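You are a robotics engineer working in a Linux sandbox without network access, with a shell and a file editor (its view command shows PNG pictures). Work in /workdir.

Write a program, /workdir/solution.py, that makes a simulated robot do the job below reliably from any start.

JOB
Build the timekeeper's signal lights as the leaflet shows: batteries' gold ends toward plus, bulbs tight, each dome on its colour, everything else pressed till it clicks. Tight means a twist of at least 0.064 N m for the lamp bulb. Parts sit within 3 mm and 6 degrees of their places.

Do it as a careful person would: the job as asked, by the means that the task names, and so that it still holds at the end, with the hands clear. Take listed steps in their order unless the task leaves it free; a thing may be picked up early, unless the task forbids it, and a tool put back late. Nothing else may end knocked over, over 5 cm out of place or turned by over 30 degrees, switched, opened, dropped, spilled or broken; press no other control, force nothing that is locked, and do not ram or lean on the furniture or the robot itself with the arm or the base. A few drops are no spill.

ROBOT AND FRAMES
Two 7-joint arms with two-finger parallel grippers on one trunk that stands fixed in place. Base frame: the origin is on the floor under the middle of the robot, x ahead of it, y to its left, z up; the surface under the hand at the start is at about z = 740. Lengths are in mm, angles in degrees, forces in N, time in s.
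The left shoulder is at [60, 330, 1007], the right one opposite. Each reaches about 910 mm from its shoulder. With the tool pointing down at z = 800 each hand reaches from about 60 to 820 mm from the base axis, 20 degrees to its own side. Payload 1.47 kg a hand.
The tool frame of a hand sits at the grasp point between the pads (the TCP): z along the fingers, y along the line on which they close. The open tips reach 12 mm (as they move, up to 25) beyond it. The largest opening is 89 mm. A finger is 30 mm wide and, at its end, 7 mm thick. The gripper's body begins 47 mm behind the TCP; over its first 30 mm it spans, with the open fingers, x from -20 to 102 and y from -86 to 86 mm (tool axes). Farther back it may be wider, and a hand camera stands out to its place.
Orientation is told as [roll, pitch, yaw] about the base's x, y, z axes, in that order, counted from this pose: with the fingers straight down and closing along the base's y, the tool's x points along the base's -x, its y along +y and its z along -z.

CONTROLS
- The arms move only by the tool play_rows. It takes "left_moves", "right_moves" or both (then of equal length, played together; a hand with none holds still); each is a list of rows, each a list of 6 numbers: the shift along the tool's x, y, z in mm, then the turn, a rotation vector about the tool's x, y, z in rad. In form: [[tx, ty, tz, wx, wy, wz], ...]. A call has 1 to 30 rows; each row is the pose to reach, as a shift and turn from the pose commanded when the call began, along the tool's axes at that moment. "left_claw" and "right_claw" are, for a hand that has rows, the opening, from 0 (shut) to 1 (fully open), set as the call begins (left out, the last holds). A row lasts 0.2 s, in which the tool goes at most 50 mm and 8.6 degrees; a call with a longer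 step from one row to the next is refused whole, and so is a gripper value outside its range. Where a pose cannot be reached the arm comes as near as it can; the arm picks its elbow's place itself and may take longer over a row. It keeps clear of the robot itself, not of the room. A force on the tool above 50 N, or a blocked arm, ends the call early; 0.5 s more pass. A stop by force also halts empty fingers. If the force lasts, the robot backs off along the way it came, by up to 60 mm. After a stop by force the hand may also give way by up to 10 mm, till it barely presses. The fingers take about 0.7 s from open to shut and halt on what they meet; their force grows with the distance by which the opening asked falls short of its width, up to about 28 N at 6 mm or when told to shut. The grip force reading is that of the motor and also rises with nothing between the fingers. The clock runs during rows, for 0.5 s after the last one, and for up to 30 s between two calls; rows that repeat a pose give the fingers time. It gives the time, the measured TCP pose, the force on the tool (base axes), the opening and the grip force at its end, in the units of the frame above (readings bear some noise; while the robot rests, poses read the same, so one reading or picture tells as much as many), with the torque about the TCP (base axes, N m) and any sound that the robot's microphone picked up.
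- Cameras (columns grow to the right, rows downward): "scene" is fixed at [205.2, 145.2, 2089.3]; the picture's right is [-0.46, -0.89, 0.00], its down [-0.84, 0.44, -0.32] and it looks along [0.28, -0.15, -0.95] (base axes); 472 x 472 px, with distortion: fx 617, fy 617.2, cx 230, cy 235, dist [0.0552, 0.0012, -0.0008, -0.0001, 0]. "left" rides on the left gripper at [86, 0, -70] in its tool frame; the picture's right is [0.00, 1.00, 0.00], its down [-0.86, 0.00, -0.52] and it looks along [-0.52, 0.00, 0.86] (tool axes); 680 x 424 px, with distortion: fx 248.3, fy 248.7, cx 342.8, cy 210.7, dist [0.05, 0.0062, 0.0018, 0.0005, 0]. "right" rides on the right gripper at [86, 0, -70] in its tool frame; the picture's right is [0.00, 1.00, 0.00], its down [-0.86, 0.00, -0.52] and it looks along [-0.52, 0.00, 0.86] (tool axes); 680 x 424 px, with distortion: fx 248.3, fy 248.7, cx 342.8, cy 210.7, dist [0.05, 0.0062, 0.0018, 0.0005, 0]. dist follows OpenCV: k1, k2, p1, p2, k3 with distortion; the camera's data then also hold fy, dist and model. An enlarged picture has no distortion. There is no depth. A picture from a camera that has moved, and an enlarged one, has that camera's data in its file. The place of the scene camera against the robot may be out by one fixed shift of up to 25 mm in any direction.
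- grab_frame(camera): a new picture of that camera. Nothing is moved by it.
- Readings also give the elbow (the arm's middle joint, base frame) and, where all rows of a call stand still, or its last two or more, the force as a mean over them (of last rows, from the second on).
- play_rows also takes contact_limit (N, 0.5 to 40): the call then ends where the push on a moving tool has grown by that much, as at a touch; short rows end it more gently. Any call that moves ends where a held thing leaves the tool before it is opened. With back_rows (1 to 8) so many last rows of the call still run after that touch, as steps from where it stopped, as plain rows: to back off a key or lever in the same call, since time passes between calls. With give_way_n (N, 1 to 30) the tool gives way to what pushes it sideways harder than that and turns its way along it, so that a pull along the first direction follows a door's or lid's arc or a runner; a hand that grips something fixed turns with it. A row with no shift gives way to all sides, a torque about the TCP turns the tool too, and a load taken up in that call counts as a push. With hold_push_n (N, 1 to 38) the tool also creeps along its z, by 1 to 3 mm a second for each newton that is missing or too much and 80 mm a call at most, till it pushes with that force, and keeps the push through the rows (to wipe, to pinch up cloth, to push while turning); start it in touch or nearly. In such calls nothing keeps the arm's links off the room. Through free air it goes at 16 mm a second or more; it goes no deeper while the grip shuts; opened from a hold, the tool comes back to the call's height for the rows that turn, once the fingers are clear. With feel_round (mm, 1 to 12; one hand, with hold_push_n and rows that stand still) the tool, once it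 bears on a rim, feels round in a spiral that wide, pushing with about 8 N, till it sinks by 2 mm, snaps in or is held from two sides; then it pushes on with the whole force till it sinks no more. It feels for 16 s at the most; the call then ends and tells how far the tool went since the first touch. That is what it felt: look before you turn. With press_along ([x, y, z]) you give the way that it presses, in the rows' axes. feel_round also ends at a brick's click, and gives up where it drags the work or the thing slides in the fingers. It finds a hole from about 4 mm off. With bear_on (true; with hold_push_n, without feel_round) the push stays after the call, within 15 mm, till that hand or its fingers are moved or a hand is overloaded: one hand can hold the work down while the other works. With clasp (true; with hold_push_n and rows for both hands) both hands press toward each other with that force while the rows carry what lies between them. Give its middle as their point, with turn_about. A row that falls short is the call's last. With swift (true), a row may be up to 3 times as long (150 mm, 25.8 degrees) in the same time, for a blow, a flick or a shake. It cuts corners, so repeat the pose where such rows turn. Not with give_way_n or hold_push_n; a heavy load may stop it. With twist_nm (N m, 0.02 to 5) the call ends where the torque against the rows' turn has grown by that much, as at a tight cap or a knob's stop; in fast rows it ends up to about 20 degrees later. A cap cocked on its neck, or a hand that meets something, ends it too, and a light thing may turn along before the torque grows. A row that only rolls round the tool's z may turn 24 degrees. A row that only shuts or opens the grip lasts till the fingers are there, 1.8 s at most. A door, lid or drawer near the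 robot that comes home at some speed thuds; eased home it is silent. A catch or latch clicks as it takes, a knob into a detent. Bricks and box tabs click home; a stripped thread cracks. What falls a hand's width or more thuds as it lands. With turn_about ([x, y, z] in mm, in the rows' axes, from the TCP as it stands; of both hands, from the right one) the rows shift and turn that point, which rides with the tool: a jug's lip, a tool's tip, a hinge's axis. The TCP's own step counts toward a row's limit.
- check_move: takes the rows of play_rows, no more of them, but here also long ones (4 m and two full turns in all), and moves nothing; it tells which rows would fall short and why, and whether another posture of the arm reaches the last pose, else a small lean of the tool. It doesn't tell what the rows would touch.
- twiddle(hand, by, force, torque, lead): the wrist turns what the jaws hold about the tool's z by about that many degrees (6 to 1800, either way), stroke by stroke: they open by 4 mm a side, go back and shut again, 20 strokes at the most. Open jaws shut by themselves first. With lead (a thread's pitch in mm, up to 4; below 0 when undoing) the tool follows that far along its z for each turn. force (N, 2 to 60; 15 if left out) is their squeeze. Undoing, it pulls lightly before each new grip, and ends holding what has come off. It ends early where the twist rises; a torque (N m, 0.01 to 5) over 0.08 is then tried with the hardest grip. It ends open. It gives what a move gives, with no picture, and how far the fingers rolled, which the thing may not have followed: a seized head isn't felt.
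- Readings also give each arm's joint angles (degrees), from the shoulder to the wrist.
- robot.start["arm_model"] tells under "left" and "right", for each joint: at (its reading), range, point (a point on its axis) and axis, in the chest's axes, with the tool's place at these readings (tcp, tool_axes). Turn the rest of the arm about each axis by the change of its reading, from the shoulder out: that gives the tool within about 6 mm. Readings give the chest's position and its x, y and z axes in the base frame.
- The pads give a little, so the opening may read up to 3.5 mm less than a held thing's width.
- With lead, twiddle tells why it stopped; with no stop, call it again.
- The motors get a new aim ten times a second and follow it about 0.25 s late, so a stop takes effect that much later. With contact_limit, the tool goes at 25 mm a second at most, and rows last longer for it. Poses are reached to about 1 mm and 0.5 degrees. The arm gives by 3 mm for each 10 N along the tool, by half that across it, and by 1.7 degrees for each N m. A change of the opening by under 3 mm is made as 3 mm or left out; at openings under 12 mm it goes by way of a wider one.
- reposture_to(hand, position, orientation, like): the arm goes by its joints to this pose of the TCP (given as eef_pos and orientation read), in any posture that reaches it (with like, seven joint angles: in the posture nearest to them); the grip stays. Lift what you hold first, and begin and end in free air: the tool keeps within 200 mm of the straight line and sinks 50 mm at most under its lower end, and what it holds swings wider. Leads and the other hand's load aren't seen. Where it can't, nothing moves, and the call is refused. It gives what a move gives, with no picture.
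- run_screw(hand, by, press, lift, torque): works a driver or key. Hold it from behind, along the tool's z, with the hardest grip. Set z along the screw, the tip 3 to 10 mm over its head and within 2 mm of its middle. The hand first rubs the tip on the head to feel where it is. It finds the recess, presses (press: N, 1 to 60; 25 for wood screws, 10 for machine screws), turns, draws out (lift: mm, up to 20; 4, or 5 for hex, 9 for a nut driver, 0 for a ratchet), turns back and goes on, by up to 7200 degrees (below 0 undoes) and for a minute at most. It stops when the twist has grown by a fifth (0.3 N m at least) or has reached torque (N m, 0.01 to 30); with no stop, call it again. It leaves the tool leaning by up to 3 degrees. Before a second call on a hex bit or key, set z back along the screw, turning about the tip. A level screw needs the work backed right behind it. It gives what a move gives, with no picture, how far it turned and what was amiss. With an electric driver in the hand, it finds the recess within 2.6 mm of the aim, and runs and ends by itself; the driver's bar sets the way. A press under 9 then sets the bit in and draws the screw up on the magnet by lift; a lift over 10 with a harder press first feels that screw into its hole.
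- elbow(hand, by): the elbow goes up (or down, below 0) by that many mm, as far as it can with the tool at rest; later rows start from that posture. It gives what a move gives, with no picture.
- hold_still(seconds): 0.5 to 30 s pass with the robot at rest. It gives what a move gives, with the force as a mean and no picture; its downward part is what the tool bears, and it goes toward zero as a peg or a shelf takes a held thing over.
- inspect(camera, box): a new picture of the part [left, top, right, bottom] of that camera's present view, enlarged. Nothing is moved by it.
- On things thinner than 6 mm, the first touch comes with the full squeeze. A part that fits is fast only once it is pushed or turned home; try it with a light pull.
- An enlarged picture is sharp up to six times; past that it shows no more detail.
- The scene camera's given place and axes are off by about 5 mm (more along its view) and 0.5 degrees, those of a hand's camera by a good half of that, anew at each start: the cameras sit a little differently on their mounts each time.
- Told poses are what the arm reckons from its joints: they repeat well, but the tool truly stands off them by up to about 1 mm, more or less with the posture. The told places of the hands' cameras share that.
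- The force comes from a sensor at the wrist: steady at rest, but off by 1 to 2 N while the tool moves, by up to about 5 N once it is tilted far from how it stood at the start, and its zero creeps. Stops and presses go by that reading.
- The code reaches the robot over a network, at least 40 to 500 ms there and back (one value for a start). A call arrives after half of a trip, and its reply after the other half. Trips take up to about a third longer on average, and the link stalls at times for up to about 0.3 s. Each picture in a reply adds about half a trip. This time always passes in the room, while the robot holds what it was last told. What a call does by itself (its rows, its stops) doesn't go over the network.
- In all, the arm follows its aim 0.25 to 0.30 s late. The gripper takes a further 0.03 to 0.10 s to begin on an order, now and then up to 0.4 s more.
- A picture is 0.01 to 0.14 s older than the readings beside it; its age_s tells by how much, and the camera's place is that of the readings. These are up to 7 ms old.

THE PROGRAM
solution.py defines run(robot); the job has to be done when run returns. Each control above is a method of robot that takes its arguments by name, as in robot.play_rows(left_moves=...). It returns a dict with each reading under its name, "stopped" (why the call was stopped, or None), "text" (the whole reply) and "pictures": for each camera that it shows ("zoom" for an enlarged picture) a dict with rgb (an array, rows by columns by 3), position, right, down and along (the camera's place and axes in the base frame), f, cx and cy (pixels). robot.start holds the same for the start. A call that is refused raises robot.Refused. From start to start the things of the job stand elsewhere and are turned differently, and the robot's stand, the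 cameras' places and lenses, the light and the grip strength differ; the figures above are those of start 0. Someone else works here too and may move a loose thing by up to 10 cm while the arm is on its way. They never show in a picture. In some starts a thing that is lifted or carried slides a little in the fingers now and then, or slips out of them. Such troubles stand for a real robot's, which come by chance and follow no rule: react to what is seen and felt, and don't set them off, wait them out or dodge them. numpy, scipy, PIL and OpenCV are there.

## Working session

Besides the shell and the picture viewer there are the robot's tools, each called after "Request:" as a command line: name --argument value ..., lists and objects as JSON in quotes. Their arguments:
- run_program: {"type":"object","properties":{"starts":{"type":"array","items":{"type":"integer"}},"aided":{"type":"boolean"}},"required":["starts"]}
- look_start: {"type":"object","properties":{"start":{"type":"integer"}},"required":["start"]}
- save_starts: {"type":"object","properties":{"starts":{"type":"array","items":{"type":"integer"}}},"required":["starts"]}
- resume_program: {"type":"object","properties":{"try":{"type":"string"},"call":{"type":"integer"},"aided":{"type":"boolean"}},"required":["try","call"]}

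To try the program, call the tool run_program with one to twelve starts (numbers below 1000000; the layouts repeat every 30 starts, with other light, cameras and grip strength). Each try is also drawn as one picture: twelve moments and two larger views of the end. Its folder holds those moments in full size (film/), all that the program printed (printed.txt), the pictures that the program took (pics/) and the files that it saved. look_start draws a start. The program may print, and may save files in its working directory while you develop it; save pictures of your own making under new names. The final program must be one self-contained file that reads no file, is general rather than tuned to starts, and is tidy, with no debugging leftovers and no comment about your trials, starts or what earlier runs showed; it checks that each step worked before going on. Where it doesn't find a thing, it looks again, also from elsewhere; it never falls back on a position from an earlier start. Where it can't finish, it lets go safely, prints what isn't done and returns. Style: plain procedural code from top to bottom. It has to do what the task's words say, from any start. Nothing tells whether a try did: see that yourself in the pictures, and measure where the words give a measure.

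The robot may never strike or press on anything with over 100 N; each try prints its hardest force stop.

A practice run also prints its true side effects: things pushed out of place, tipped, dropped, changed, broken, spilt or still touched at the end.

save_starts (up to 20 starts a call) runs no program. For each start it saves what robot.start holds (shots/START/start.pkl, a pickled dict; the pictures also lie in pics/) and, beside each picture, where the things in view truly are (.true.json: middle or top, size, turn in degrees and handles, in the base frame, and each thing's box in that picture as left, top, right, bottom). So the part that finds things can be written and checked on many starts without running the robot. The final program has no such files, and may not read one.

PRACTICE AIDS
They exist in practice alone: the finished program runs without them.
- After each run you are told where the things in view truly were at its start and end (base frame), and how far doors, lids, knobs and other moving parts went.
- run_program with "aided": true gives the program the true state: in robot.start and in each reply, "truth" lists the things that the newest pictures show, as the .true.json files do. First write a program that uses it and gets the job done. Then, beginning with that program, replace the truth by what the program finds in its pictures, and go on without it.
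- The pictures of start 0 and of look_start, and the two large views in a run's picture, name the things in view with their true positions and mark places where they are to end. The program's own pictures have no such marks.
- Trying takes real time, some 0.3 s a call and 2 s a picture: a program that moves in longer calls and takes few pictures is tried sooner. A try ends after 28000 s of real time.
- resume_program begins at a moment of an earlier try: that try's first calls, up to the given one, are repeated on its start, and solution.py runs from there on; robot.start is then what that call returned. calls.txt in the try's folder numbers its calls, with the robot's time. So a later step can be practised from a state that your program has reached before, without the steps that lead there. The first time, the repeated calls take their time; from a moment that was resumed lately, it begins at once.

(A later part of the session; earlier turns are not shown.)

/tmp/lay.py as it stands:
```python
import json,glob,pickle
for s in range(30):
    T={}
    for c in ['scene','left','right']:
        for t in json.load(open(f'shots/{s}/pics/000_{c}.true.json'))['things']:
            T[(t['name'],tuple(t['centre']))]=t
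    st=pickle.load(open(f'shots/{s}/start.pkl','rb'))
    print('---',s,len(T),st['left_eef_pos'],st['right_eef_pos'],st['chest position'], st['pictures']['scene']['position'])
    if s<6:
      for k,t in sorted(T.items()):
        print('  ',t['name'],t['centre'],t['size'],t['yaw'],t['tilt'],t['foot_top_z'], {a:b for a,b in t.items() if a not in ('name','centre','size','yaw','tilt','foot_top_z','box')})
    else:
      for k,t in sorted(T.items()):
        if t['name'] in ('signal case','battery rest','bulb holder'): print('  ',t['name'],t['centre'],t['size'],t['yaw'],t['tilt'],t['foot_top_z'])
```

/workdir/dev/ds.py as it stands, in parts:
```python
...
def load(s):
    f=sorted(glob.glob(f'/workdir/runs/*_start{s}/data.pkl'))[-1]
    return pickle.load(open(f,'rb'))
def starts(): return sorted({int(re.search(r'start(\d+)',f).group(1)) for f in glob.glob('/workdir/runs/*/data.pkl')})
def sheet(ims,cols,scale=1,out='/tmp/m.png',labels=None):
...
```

```bash
cd /workdir; cat src/20_shapes.py src/30_motion.py src/40_camera.py
```

```text
# ---------------------------------------------------------------- shapes and clearances

def lathe(*profile):
    """Points of a turned body from pairs of height and radius."""
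    angles = np.radians(np.arange(0, 360, 7.5))
    return np.array([[r * math.cos(a), r * math.sin(a), z] for z, r in profile for a in angles])


def lattice(xs, ys, zs):
    return np.array([[x, y, z] for x in xs for y in ys for z in zs], float)


# Each kind of part, about its middle, with z toward its top (a battery's: toward its gold end):
# its convex pieces, half its size, the width and the height at which it is gripped,
# and how far past that height the finger tips may reach, best first.
KINDS = {
    "battery": dict(pieces=[lathe((-25, 13), (23.5, 13))], half=(13, 13, 25), width=26, grip=0, over=(8, 5.5, 3.5)),
    "cover": dict(pieces=[lattice((-61.5, 61.5), (-20.5, 20.5), (-16.5, 16.5))], half=(61.5, 20.5, 16.5),
                  width=41, grip=0, over=(6.5, 2, -3)),
    "cap": dict(pieces=[lathe((-10, 16), (8, 16), (10, 14))], half=(16, 16, 10), width=32, grip=0, over=(5, 2, -1)),
    "reflector": dict(pieces=[lathe((-8, 20.5), (8, 20.5))], half=(20.5, 20.5, 8), width=41, grip=0,
                      over=(-0.5, -2, 2)),
    "bulb": dict(pieces=[lathe((26, 0), (24, 8), (19, 12.5), (11, 14), (3, 12.5), (-6, 7.5)),
                         lathe((-6, 7.5), (-12, 7.5)), lathe((-12, 6), (-24, 6), (-26, 3))],
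                 half=(14, 14, 26), width=28, grip=11, over=(9, 6.5, 4.5)),
    "dome": dict(pieces=[lathe((-33.5, 27), (18.5, 27), (27, 22), (32, 12), (33.5, 0))], half=(27, 27, 33.5),
                 width=54, grip=0, over=(12, 8, 4)),
}

# Places on the case, in its own frame: the origin lies under its middle on the floor.
SOCKETS = {"green": (-82.0, 34.7), "amber": (0.0, 34.7), "red": (82.0, 34.7)}
CELLS = ((-77.4, -43.0), (-22.7, -43.0))
BAY = (-50.2, -43.2)
STEM = (74.3, -43.4)


def block(pose, half, turned=False):
    """An obstacle: a box, or a cylinder about its z axis."""
    return pose[0], pose[1], np.array(half, float), turned


def part_blocks(part):
    pose, kind = part["pose"], part["kind"]
    if kind == "bulb":
        return [block((place(pose, [0, 0, 11]), pose[1]), (13.5, 13.5, 13.5), True),
                block((place(pose, [0, 0, -13]), pose[1]), (8, 8, 13), True)]
    return [block(pose, KINDS[kind]["half"], kind != "cover")]


def case_blocks():
    def standing(x, y, half_x, half_y, top, turned=False):
        middle = place(world["case"], [x, y, (TABLE + top) / 2])
        return block((middle, world["case"][1]), (half_x, half_y, (top - TABLE) / 2), turned)

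    blocks = [standing(0, 0, 130, 78, DECK), standing(*STEM, 5, 5, DECK + 16, True)]
    for x, y in SOCKETS.values():
        blocks += [standing(x, y, 10.3, 10.3, DECK + 20, True), standing(x, y, 23.5, 23.5, DECK + 5, True)]
    for x, y in CELLS:
        for end in (-1, 1):
            blocks += [standing(x + 21 * end, y, 3, 16.4, DECK + 12), standing(x + 27 * end, y, 1.5, 9, DECK + 19)]
    return blocks


def obstacles(without=None):
    """Everything known to stand on the table."""
    blocks = world["blocks"] + (case_blocks() if world["case"] else [])
    carried = [part for part, _ in held.values()]
    for part in world["parts"]:
        if part["pose"] is not None and not any(part is other for other in carried + [without]):
            blocks += part_blocks(part)
    return blocks


def distance_to(points, blocks):
    """How far each point is from the table and the blocks; below zero within them."""
    gap = points[..., 2] - TABLE
    flat = points.reshape(-1, 3)
    low, high = flat.min(0) - 40, flat.max(0) + 40
    for middle, axes, half, turned in blocks:
        extent = np.abs(axes) @ half
        if (middle + extent < low).any() or (middle - extent > high).any():
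            continue
        x, y, z = np.moveaxis(np.abs((points - middle) @ axes), -1, 0)
        sides = [np.hypot(x, y) - half[0], z - half[2]] if turned else [x - half[0], y - half[1], z - half[2]]
        outside = np.sqrt(sum(np.maximum(side, 0) ** 2 for side in sides))
        gap = np.minimum(gap, outside + np.minimum(np.max(sides, 0), 0))
    return gap


def tip_length(opening):
    """How far the finger tips reach beyond the TCP."""
    return math.sqrt(55 ** 2 - (35.5 - (FULL_OPENING - opening) / 2) ** 2) - 30


def hand_pieces(opening):
    """The hand as convex pieces in the tool's frame: two pads, then the parts behind them."""
    tip, inner = tip_length(opening), opening / 2
    pads, links = [], []
    for side in (-1, 1):
        pads.append(np.vstack([lattice((-15, -7.5, 0, 7.5, 15), (inner, inner + 7), (tip, tip - 9, tip - 22, tip - 38)),
                               lattice((-7, 7), [inner + 12], (tip - 9, tip - 22))]) * [1, side, 1])
        links.append(np.vstack([lattice((-14, 14), (inner - 2, inner + 14, inner + 27), (tip - 40, tip - 56)),
                                lattice((-10, 10), [inner + 42], (tip - 70, tip - 85)),
                                lattice((-14, 14), (12, 40), [-62])]) * [1, side, 1])
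    body = np.vstack([lattice((-20, 0, 20), (-45, -22, 0, 22, 45), [-47]),
                      lattice((-30, 30), (-50, 0, 50), (-85, -120)), lattice((-48,), (-20, 0, 20), (-85, -125)),
                      lathe((-155, 42), (-200, 45), (-250, 60))[::6]])
    camera = lattice((70, 87, 104), (-14, 14), (-60, -78, -96))
    return pads + links + [body, camera]


def clearance(p, R, points, blocks):
    """For rows of tool poses, the least distance of points that ride with the tool from the blocks."""
    return distance_to(p[:, None] + points @ R.transpose(0, 2, 1), blocks).min(1)


def riding_points(hand):
    """Points all over a hand and what it holds."""
    points = hand_pieces(reading[hand + "_opening"])
    if hand in held:
        part, pose = held[hand]
        half = np.array(KINDS[part["kind"]]["half"])
        points.append(place(pose, lattice((-1, 0, 1), (-1, 0, 1), (-1, 0, 1)) * half))
    return np.vstack(points)


# ---------------------------------------------------------------- moving

def call(control, **arguments):
    reply = getattr(link["robot"], control)(**arguments)
    reading.update({name: value for name, value in reply.items() if name.startswith(HANDS)})
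    heard = str(reply.get("heard") or "")
    world["clicks"] += "snap" in heard or "click" in heard
    return reply


def tool_pose(hand):
    axes = Rotation.from_euler("xyz", reading[hand + "_orientation"], degrees=True).as_matrix() @ FINGERS_DOWN
    return np.array(reading[hand + "_eef_pos"], float), axes


def is_at(hand, pose, within=3.0):
    p, R = tool_pose(hand)
    return np.linalg.norm(p - pose[0]) < within and rotation_between(R, pose[1]) < within


def play(hand, poses, opening=None, **options):
    """Plays tool poses as rows and keeps track of the commanded pose. Tells why it stopped, or None."""
    back = invert(aim[hand])
    rows = [np.r_[p, Rotation.from_matrix(R).as_rotvec()].tolist() for p, R in (compose(back, x) for x in poses)]
    if opening is not None:
        options[hand + "_claw"] = float(np.clip(opening / FULL_OPENING, 0, 1))
    reply = call("play_rows", **{hand + "_moves": rows}, **options)
    aim[hand] = poses[-1]
    if reply["stopped"] or "hold_push_n" in options or "out of reach" in reply["text"]:
        aim[hand] = tool_pose(hand)
    return reply["stopped"]


def move(hand, pose, step=40.0, rest=1, **options):
    """Moves the tool in a straight line."""
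    p, R = aim[hand]
    spin = Rotation.from_matrix(R.T @ pose[1]).as_rotvec()
    count = math.ceil(max(min(np.linalg.norm(pose[0] - p) / step, 24), math.degrees(np.linalg.norm(spin)) / 7, 1))
    poses = [(p + (pose[0] - p) * s, R @ Rotation.from_rotvec(spin * s).as_matrix())
             for s in np.arange(1, count + 1) / count]
    return play(hand, poses + poses[-1:] * rest, **options)


def set_opening(hand, opening):
    if abs(opening - reading[hand + "_opening"]) > 2:
        play(hand, [aim[hand]] * 3, opening)


def reposture(hand, pose, joints):
    """Goes to a pose by the joints. Tells whether the robot found a way."""
    angles = Rotation.from_matrix(pose[1] @ FINGERS_DOWN).as_euler("xyz", degrees=True)
    try:
        reply = call("reposture_to", hand=hand, position=pose[0].tolist(), orientation=angles.tolist(),
                     like=joints.tolist())
    except link["robot"].Refused:
        return False
    aim[hand] = pose
    if reply["stopped"] or not is_at(hand, pose, 10):
        aim[hand] = tool_pose(hand)
        raise Setback("the arm stopped on its way: %s" % reply["stopped"])
    return True


def route(hand, goal, goal_joints):
    """Three legs of joint angles (up, across, down), no higher than it takes to keep clear of what stands about."""
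    ends = [tool_pose(hand), goal]
    blocks, points = obstacles(), riding_points(hand)
    best = None
    for height in (0, 860, 900, 950, 1000, 1050):
        stops = [np.array(reading[hand + "_joint angles"], float)] * 2 + [goal_joints] * 2
        for via, (p, R) in enumerate(ends, 1):
            if height > p[2]:
                inward = (arm[hand]["points"][0] - p) * [1, 1, 0]
                pull = np.clip(np.linalg.norm(inward) - 640, 0, 0.35 * (height - p[2]))
                above = p + UP * (height - p[2]) + unit(inward) * pull
                roll = stops[via][6]
                stops[via] = inverse(hand, above[None], R[None], stops[via])[0][0]
                stops[via][6] = np.clip(roll + (stops[via][6] - roll + 180) % 360 - 180, -172, 172)
        legs = [np.linspace(a, b, int(np.abs(b - a).max() * 2) + 1) for a, b in zip(stops, stops[1:])]
        gaps = []
        for leg in legs:
            p, R, joints, _ = forward(hand, np.vstack([leg[::4], leg[-1]]))
            forearm = np.linspace(joints[:, 3], joints[:, 5], 5, axis=1)
            gaps.append(np.minimum(clearance(p, R, points, blocks), distance_to(forearm, blocks).min(1) - 60))
        spare = min(gaps[0].min() - min(gaps[0][0] - 3, 20), gaps[1].min() - 26, gaps[2].min() - min(gaps[2][-1] - 3, 20))
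        if best is None or spare > best[0]:
            best = spare, legs
        if spare >= 0:
            break
    return best[1]


def follow(hand, poses):
    """Plays a dense path of tool poses in the longest rows allowed."""
    rows = [aim[hand]]
    for pose, following in zip(poses, poses[1:]):
        if np.linalg.norm(following[0] - rows[-1][0]) > 44 or rotation_between(following[1], rows[-1][1]) > 7.8:
            rows.append(pose)
    rows = rows[1:] + poses[-1:] * 2
    for first in range(0, len(rows), 21):
        batch = rows[first:first + 21]
        stopped = play(hand, batch)
        if stopped:
            raise Setback("the arm stopped on its way: " + stopped)
        if not is_at(hand, batch[-1], 10):
            aim[hand] = tool_pose(hand)
            if not reposture(hand, batch[-1], inverse(hand, batch[-1][0][None], batch[-1][1][None])[0][0]):
                raise Setback("the arm fell short on its way")


def travel(hand, goal):
    """Takes the tool through free air to a pose, with the other arm out of the way."""
    if link["working"] not in (None, hand):
        park(link["working"])
    link["working"] = hand
    joints, cost = inverse(hand, goal[0][None], goal[1][None])
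    if not np.isfinite(cost[0]):
        raise Setback("a pose is out of reach")
    if not is_at(hand, aim[hand], 1.5):
        aim[hand] = tool_pose(hand)
    legs = route(hand, goal, joints[0])
    for number, leg in enumerate(legs):
        if len(leg) < 3:
            continue
        p, R, _, _ = forward(hand, leg)
        poses = list(zip(p, R))
        if number == 2 or (number == 1 and len(legs[2]) < 3):
            poses[-1] = goal
        off_line = np.linalg.norm(np.cross(p - p[0], unit(p[-1] - p[0])), axis=1).max()
        plain = off_line < 150 and p[:, 2].min() > min(p[0, 2], p[-1, 2]) - 35
        if not (number == 1 and plain and reposture(hand, poses[-1], leg[-1])):
            follow(hand, poses)
    if aim[hand] is not goal or not is_at(hand, goal, 1.0):
        move(hand, goal)


def park(hand):
    side = 1 if hand == "left" else -1
    link["working"] = hand
    travel(hand, (np.array([400.0, 480.0 * side, 980.0]), tilted(20 * side, 10)))
    link["working"] = None


# ---------------------------------------------------------------- cameras

def corrected(view, correction):
    """The view with its camera shifted and turned on its mount (mm and degrees, in the tool's axes)."""
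    axes = view["tool"][1]
    spin = Rotation.from_rotvec(axes @ np.radians(correction[3:])).as_matrix()
    return dict(view, pose=(view["told"][0] + axes @ correction[:3], spin @ view["told"][1]))


def project(view, points):
    seen = (np.asarray(points, float) - view["pose"][0]) @ view["pose"][1]
    return seen[..., :2] / np.maximum(seen[..., 2:], 1) * view["f"] + view["centre"]


def on_level(view, pixels, height):
    """Where the rays through these pixels meet a level plane."""
    flat = (np.asarray(pixels, float) - view["centre"]) / view["f"]
    rays = np.concatenate([flat, np.ones_like(flat[..., :1])], -1) @ view["pose"][1].T
    return view["pose"][0] + rays * (height - view["pose"][0][2]) / np.minimum(rays[..., 2:], -1e-3)


def as_view(hand, picture):
    told = np.array(picture["position"], float), np.array([picture[k] for k in ("right", "down", "along")], float).T
    view = dict(hand=hand, rgb=np.asarray(picture["rgb"], np.uint8), told=told, tool=tool_pose(hand),
                opening=reading[hand + "_opening"], f=picture["f"], centre=np.array([picture["cx"], picture["cy"]]))
    return corrected(view, mount[hand])


def enlarged(hand, box):
    return as_view(hand, call("inspect", camera=hand, box=[int(x) for x in box])["pictures"]["zoom"])


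def picture_of(hand, points, margin):
    """An enlarged picture that takes in these points and a margin round them."""
    lens = link["lens"][hand]
    pitch = math.radians(CAMERA_PITCH)
    axes = np.array([[0, 1, 0], [-math.cos(pitch), 0, -math.sin(pitch)], [-math.sin(pitch), 0, math.cos(pitch)]]).T
    view = dict(pose=compose(tool_pose(hand), (CAMERA_AT, axes)), f=lens["f"], centre=np.array([lens["cx"], lens["cy"]]))
    points = np.reshape(points, (-1, 3))
    pixels = project(view, points)
    size = np.array(lens["rgb"].shape[1::-1], float)
    spread = np.ptp(pixels, axis=0) + 2 * margin * view["f"] / np.linalg.norm(points.mean(0) - view["pose"][0])
    half = size / 2 * np.clip((spread / size).max(), 0.2, 1)
    middle = np.clip((pixels.min(0) + pixels.max(0)) / 2, half, size - half)
    return enlarged(hand, np.r_[middle - half, middle + half])


def viewing_pose(target, axes, distance):
    """Where a tool with these axes has the target in the clear upper part of its picture."""
    sight = math.radians(CAMERA_PITCH - 12)
    return target - axes @ (CAMERA_AT + distance * np.array([-math.sin(sight), 0, math.cos(sight)])), axes


def go_to_view(target, hands=HANDS, distance=200.0, headings=range(0, 360, 30), slants=(0, 12, -12, 24, 36), part=None):
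    """Brings a hand's camera above a place, with a free line of sight. Tells which hand."""
    trials = [(heading, slant, distance + more) for heading in headings for slant in slants for more in (0, 40, 90)]
    poses = [viewing_pose(target, tilted(heading, CAMERA_PITCH - 12 + slant), far) for heading, slant, far in trials]
    p, R = (np.array(x) for x in zip(*poses))
    sight = unit(p + R @ CAMERA_AT - target)[:, None] * np.arange(30, 160, 15)[:, None] + target
    hidden = np.maximum(22 - distance_to(sight, obstacles(part)).min(1), 0)
    wanted = np.array([abs(slant) * 0.7 + (far - distance) * 0.15 for _, slant, far in trials]) + hidden * 2
    costs = []
    for hand in hands:
        joints, cost = inverse(hand, p, R)
        cost[clearance(p, R, riding_points(hand), obstacles()) < 18] = np.inf
        costs.append(cost + wanted + 0.04 * np.abs(joints - reading[hand + "_joint angles"]).sum(1)
                     + 12 * (link.get("working") not in (None, hand)))
    which, best = np.unravel_index(np.argmin(costs), np.shape(costs))
    if not np.isfinite(costs[which][best]):
        raise Setback("no place to look from")
    travel(hands[which], poses[best])
    return hands[which]


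def begin(robot):
    link.update(robot=robot, lens=robot.start["pictures"], working=None)
    reading.update({name: value for name, value in robot.start.items() if name.startswith(HANDS)})
    for hand in HANDS:
        read_arm(hand, robot.start)
        aim[hand] = tool_pose(hand)
        mount[hand] = np.zeros(6)
```

```bash
cd /workdir; cat dev/collect.py dev/ds.py dev/lay.py dev/t_ik.py
```

```text
import pickle,time,json
NAMES={'thick battery':'battery','battery cover':'cover','button cap':'cap','lamp reflector':'reflector','lamp bulb':'bulb','green dome':'dome','amber dome':'dome','red dome':'dome'}
def true_pose(t):
    k=NAMES[t['name']]; c=np.array(t['centre'],float); y=t['yaw']
    if k=='battery': R=turn(UP,y)@turn([0,1,0],90)
    elif k in('bulb','dome') and t['tilt']>0: R=turn(UP,y)@turn([0,1,0],-t['tilt'])
    else: R=turn(UP,y)
    return c,R
def run(robot):
    t0=time.time(); begin(robot); data=[]; LOG=[]; T=[]
    def absorb(r):
        for t in r.get('truth',[]):
            if not any(x['name']==t['name'] and np.linalg.norm(np.subtract(x['centre'],t['centre']))<3 for x in T): T.append(t)
    absorb(robot.start)
    real=globals()['call']
    def spy(c,**a):
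        r=real(c,**a); absorb(r); spy.last=r
        if r.get('stopped') or 'out of reach' in r['text']: print('  !!',c,r['stopped'],[l for l in r['text'].split('\n') if 'reach' in l])
        return r
    globals()['call']=spy
    def keep(tag,v,t=None):
        data.append(dict(tag=tag,view=v,thing=t,truth=spy.last.get('truth'))); LOG.append('%s %s %s %s %s'%(tag,v['hand'],np.round(v['tool'][0]),reading[v['hand']+'_joint angles'],round(time.time()-t0)))
    park('right'); park('left')
    for h,s in(('right',-1),('left',1)):
        for x in(420,590,760):
            R=tilted(0,16); travel(h,(np.array([x,230*s,1160.])-R@CAMERA_AT,R))
            keep('survey',enlarged(h,[124,0,560,272]))
    c=[t for t in T if t['name']=='signal case'][0]
    world['case']=(np.array(c['centre'][:2]+[0.]),turn(UP,c['yaw']))
    for t in T:
        if t['name'] in NAMES: world['parts'].append(dict(kind=NAMES[t['name']],pose=true_pose(t),t=t))
        if t['name']=='leaflet':
            world['blocks'].append(block((np.array(t['centre'],float),turn([0,1,0],35)),(6,215,170)))
        if t['name'] in('bulb holder','battery rest'): world['blocks'].append(block((np.array(t['centre'],float),turn(UP,t['yaw'])),np.array(t['size'])/2))
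    rings=place(world['case'],[[x,y,DECK] for x,y in SOCKETS.values()])
    for h in('left','right'):
        az=heading_of(rings[1]-arm[h]['points'][0])
        for hs,d,sl in(((-100,-80,-60),190,(-12,0)),((0,20,-20),260,(0,12,24)),((100,80,60),190,(-12,0))):
            try: go_to_view(rings[1],[h],d,[az+a for a in hs],sl)
            except Setback as e: print('cal',e); continue
            keep('cal',picture_of(h,rings,40))
        for part in sorted(world['parts'],key=lambda p:heading_of(p['pose'][0]-arm[h]['points'][0])):
            if (part['pose'][0][1]>0)!=(h=='left'): continue
            try: go_to_view(part['pose'][0],[h],part=part)
            except Setback as e: print('look',e); continue
            keep('look',picture_of(h,part['pose'][0],60),part['t'])
    pickle.dump(dict(data=data,T=T,LOG=LOG),open('data.pkl','wb'))
import pickle,glob,re,numpy as np,cv2
def load(s):
    f=sorted(glob.glob(f'/workdir/runs/*_start{s}/data.pkl'))[-1]
    return pickle.load(open(f,'rb'))
def starts(): return sorted({int(re.search(r'start(\d+)',f).group(1)) for f in glob.glob('/workdir/runs/*/data.pkl')})
def sheet(ims,cols,scale=1,out='/tmp/m.png',labels=None):
    h=max(i.shape[0] for i in ims); w=max(i.shape[1] for i in ims)
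    W=np.zeros((h*((len(ims)+cols-1)//cols),w*cols,3),np.uint8)
    for k,i in enumerate(ims):
        if i.ndim==2: i=np.dstack([i]*3)
        i=np.ascontiguousarray(i).copy()
        if labels: cv2.putText(i,str(labels[k]),(3,int(14/min(scale,1))),0,0.45/min(scale,1),(255,255,0),max(1,int(1/scale)))
        W[k//cols*h:k//cols*h+i.shape[0],k%cols*w:k%cols*w+i.shape[1]]=i
    cv2.imwrite(out,cv2.resize(W[...,::-1],None,fx=scale,fy=scale,interpolation=cv2.INTER_AREA))
import json,glob,math,numpy as np
def layout(s):
    L=[]
    for f in glob.glob(f'/workdir/shots/{s}/pics/*.true.json'):
        t=json.load(open(f)); t=t.get('things',t) if isinstance(t,dict) else t
        for x in t:
            if not any(y['name']==x['name'] and y['centre']==x['centre'] for y in L): L.append(x)
    return L
if __name__=='__main__':
    for s in range(30):
        L=layout(s); o=[]
        c=[x for x in L if x['name']=='signal case'][0]
        hol=[x['centre'][:2] for x in L if x['name']=='bulb holder']; lf=[(x['centre'][:2],x['yaw']) for x in L if x['name']=='leaflet']; rs=[(x['centre'][:2],x['yaw']) for x in L if x['name']=='battery rest']
        n=0
        for x in L:
            if x['name'] in('signal case','bulb holder','battery rest','leaflet') or 'shirt' in x['name']: continue
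            n+=1
            p=np.array(x['centre'][:2]); best=min(((np.linalg.norm(p-[60,y]),y) for y in(330,-330)))
            az=math.degrees(math.atan2(p[1]-best[1],p[0]-60))
            if best[0]>715 or x['tilt'] not in(0,76,90) or ('dome' in x['name'] and x['tilt']!=90): o.append('%s r%d rel%d t%d'%(x['name'].split()[-1],best[0],(x['yaw']-az+180)%360-180,x['tilt']))
        print(s,'n',n,'case',c['centre'][:2],c['yaw'],'hold',hol,'rest',rs,'leaf',lf,'|',', '.join(o))
import glob,pickle,time
exec(''.join(open(f).read() for f in sorted(glob.glob('/workdir/src/[1-9]*.py'))))
np.set_printoptions(precision=1,suppress=True,linewidth=170)
st=pickle.load(open('/workdir/shots/0/start.pkl','rb'))
reading.update(st)
for h in HANDS:
    read_arm(h,st); print(forward(h,np.array([st[h+'_joint angles']]))[0],st[h+'_eef_pos'],arm[h]['points'][0])
P=[];Rr=[]
for p,hd,t in [((616,-135,930),0,0),((610.6,-138.2,930),20,60),((423,4,930),90,-30),((302.5,-147.4,930),136,-30),((389,-30,930),180,-30),((600,-135,830),90,60),((600,-135,830),-60,60),((600,-135,830),50,60),((780,-330,780),0,0),((785,-330,780),0,0),((860,-330,780),0,20),((600,-135,830),20,76),((350,-330,1000),0,31)]:
    P.append(p);Rr.append(tilted(hd,t))
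t=time.time(); q,c=inverse('right',np.array(P,float),np.array(Rr)); print(time.time()-t)
for a,b,d in zip(P,q,c): print(a,b,d)
t=time.time(); q,c=inverse('right',np.array(P*40,float),np.array(Rr*40)); print(time.time()-t)
print([tip_length(w) for w in (0,26,41,54,88.7)])
for s in range(30):
    st=pickle.load(open(f'/workdir/shots/{s}/start.pkl','rb')); print(s,st['chest position'],np.round(st['chest axes'][0],4),st['left_eef_pos'],st['right_eef_pos'],st['left_orientation'],st['right_orientation'])
```

```bash
cd /workdir/dev; python3 -c "
from ds import *
print(starts())
for s in (2,21):
    d=load(s)
    ims=[x['view']['rgb'] for x in d['data'] if x['tag']=='survey']
    print([i.shape for i in ims],[x['view']['f'] for x in d['data'] if x['tag']=='survey'])
    sheet(ims,3,0.9,f'/tmp/s{s}.png')
d=load(2)
for t in d['T']: print(t)
"
```

```text
[1, 2, 3, 8, 9, 11, 16, 18, 21, 22, 28, 29, 34, 44]
[(423, 680, 3), (423, 680, 3), (423, 680, 3), (423, 680, 3), (423, 680, 3), (423, 680, 3)] [397.0, 397.0, 397.0, 397.0, 397.0, 397.0]
[(423, 680, 3), (423, 680, 3), (423, 680, 3), (423, 680, 3), (423, 680, 3), (423, 680, 3)] [397.0, 397.0, 397.0, 397.0, 397.0, 397.0]
{'name': 'signal case', 'centre': [573.0, 133.0, 769.0], 'size': [260.0, 156.0, 58.0], 'yaw': -90.0, 'tilt': 0, 'foot_top_z': [740.0, 798.0]}
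{'name': 'lamp reflector', 'centre': [385.0, -41.0, 748.0], 'size': [41.0, 41.0, 16.0], 'yaw': -87.0, 'tilt': 0, 'foot_top_z': [740.0, 756.0]}
{'name': 'lamp reflector', 'centre': [579.0, -271.0, 748.0], 'size': [41.0, 41.0, 16.0], 'yaw': 75.0, 'tilt': 0, 'foot_top_z': [740.0, 756.0]}
{'name': 'lamp reflector', 'centre': [675.0, -198.0, 748.0], 'size': [41.0, 41.0, 16.0], 'yaw': 174.0, 'tilt': 0, 'foot_top_z': [740.0, 756.0]}
{'name': 'thick battery', 'centre': [430.0, 161.0, 753.0], 'size': [50.0, 26.0, 26.0], 'yaw': 88.0, 'tilt': 0, 'foot_top_z': [740.0, 765.0]}
{'name': 'thick battery', 'centre': [630.0, 319.0, 756.0], 'size': [50.0, 26.0, 26.0], 'yaw': -179.0, 'tilt': 7, 'foot_top_z': [740.0, 772.0]}
{'name': 'battery cover', 'centre': [494.0, 471.0, 756.0], 'size': [123.0, 41.0, 33.0], 'yaw': -168.0, 'tilt': 0, 'foot_top_z': [740.0, 773.0]}
{'name': 'lamp bulb', 'centre': [418.0, 71.0, 752.0], 'size': [28.0, 28.0, 52.0], 'yaw': 130.0, 'tilt': 76, 'foot_top_z': [732.0, 772.0]}
{'name': 'lamp bulb', 'centre': [580.0, -140.0, 752.0], 'size': [28.0, 28.0, 52.0], 'yaw': 35.0, 'tilt': 76, 'foot_top_z': [732.0, 772.0]}
{'name': 'lamp bulb', 'centre': [727.0, -77.0, 752.0], 'size': [28.0, 28.0, 52.0], 'yaw': 171.0, 'tilt': 76, 'foot_top_z': [732.0, 772.0]}
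{'name': 'green dome', 'centre': [720.0, 155.0, 767.0], 'size': [54.0, 54.0, 67.0], 'yaw': -2.0, 'tilt': 90, 'foot_top_z': [740.0, 794.0]}
{'name': 'amber dome', 'centre': [709.0, 58.0, 773.0], 'size': [54.0, 54.0, 67.0], 'yaw': -165.0, 'tilt': 0, 'foot_top_z': [740.0, 807.0]}
{'name': 'red dome', 'centre': [714.0, 249.0, 767.0], 'size': [54.0, 54.0, 67.0], 'yaw': 117.0, 'tilt': 90, 'foot_top_z': [740.0, 794.0]}
{'name': 'button cap', 'centre': [380.0, 307.0, 750.0], 'size': [32.0, 32.0, 20.0], 'yaw': -15.0, 'tilt': 0, 'foot_top_z': [740.0, 759.0]}
{'name': 'bulb holder', 'centre': [583.0, -57.0, 750.0], 'size': [50.0, 170.0, 20.0], 'yaw': -90.0, 'tilt': 0, 'foot_top_z': [740.0, 760.0]}
{'name': 'battery rest', 'centre': [556.0, 346.0, 745.0], 'size': [60.0, 116.0, 10.0], 'yaw': -93.0, 'tilt': 0, 'foot_top_z': [740.0, 750.0]}
{'name': 'blue club t-shirt', 'centre': [438.0, 834.0, 781.0], 'corners': [[424.0, 721.0, 769.0], [579.0, 832.0, 742.0], [443.0, 953.0, 747.0], [298.0, 876.0, 753.0]], 'top_z': 881.0, 'own_corners': [[302.0, 878.0, 742.0], [438.0, 853.0, 741.0], [352.0, 757.0, 743.0], [368.0, 913.0, 741.0]], 'lies_open': 0.13, 'neck': [578.0, 825.0, 749.0]}
{'name': 'leaflet', 'centre': [887.0, 85.0, 873.0], 'size': [420.0, 193.0, 265.0], 'yaw': -94.0, 'tilt': 0, 'foot_top_z': [740.0, 1005.0]}
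```

View /tmp/s2.png

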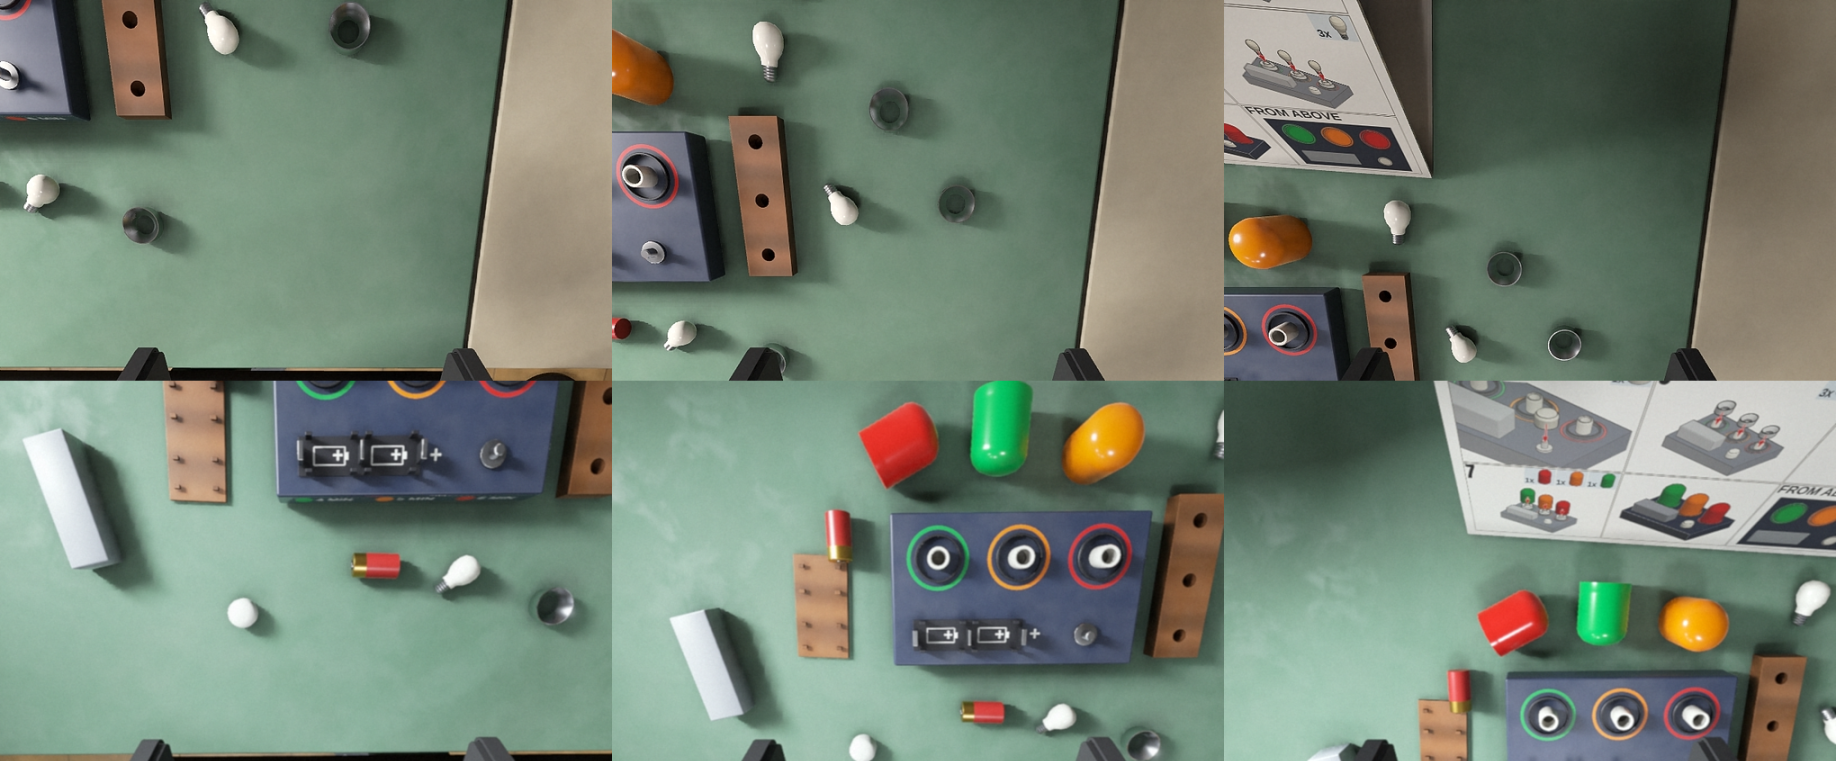

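View /tmp/s21.png

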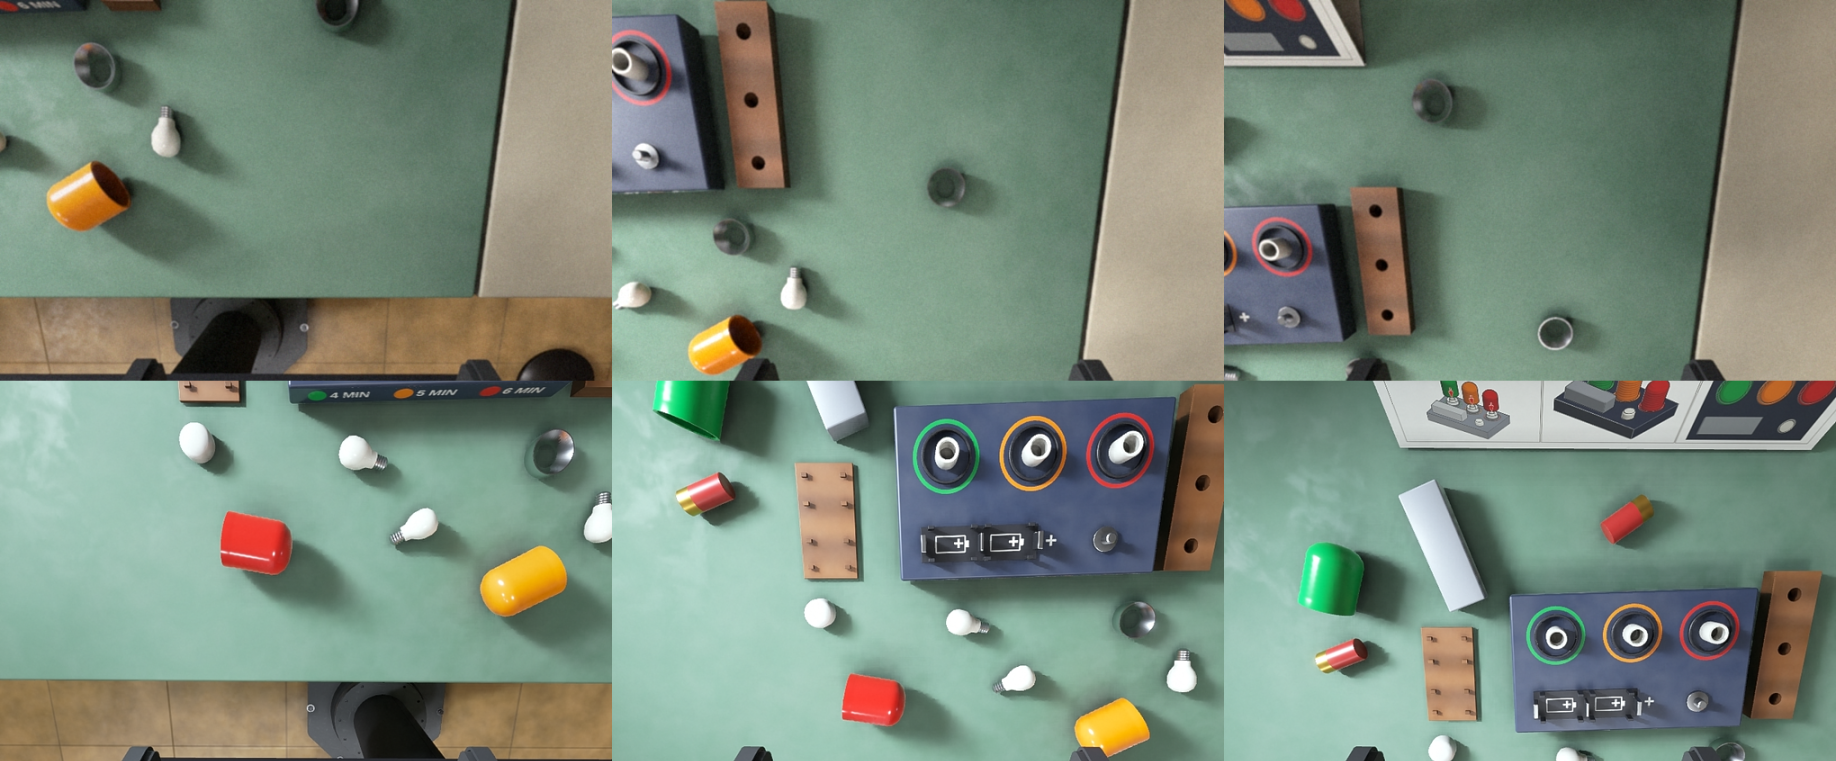

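```bash
cd /workdir/dev; python3 -c "
from ds import *
import numpy as np
ims=[];lab=[]
for s in (2,21,8):
    d=load(s)
    for x in d['data']:
        if x['tag']=='look':
            im=x['view']['rgb']; ims.append(im[:, 128:552]); lab.append('%d %s %s f%d'%(s,x['thing']['name'],x['view']['hand'],x['view']['f']))
print(len(ims))
sheet(ims,8,0.55,'/tmp/a.png',lab)
ims=[]
for s in (2,8):
    d=load(s)
    ims+=[x['view']['rgb'] for x in d['data'] if x['tag']=='cal']
sheet(ims,3,0.8,'/tmp/b.png')
"
```

```text
39
```

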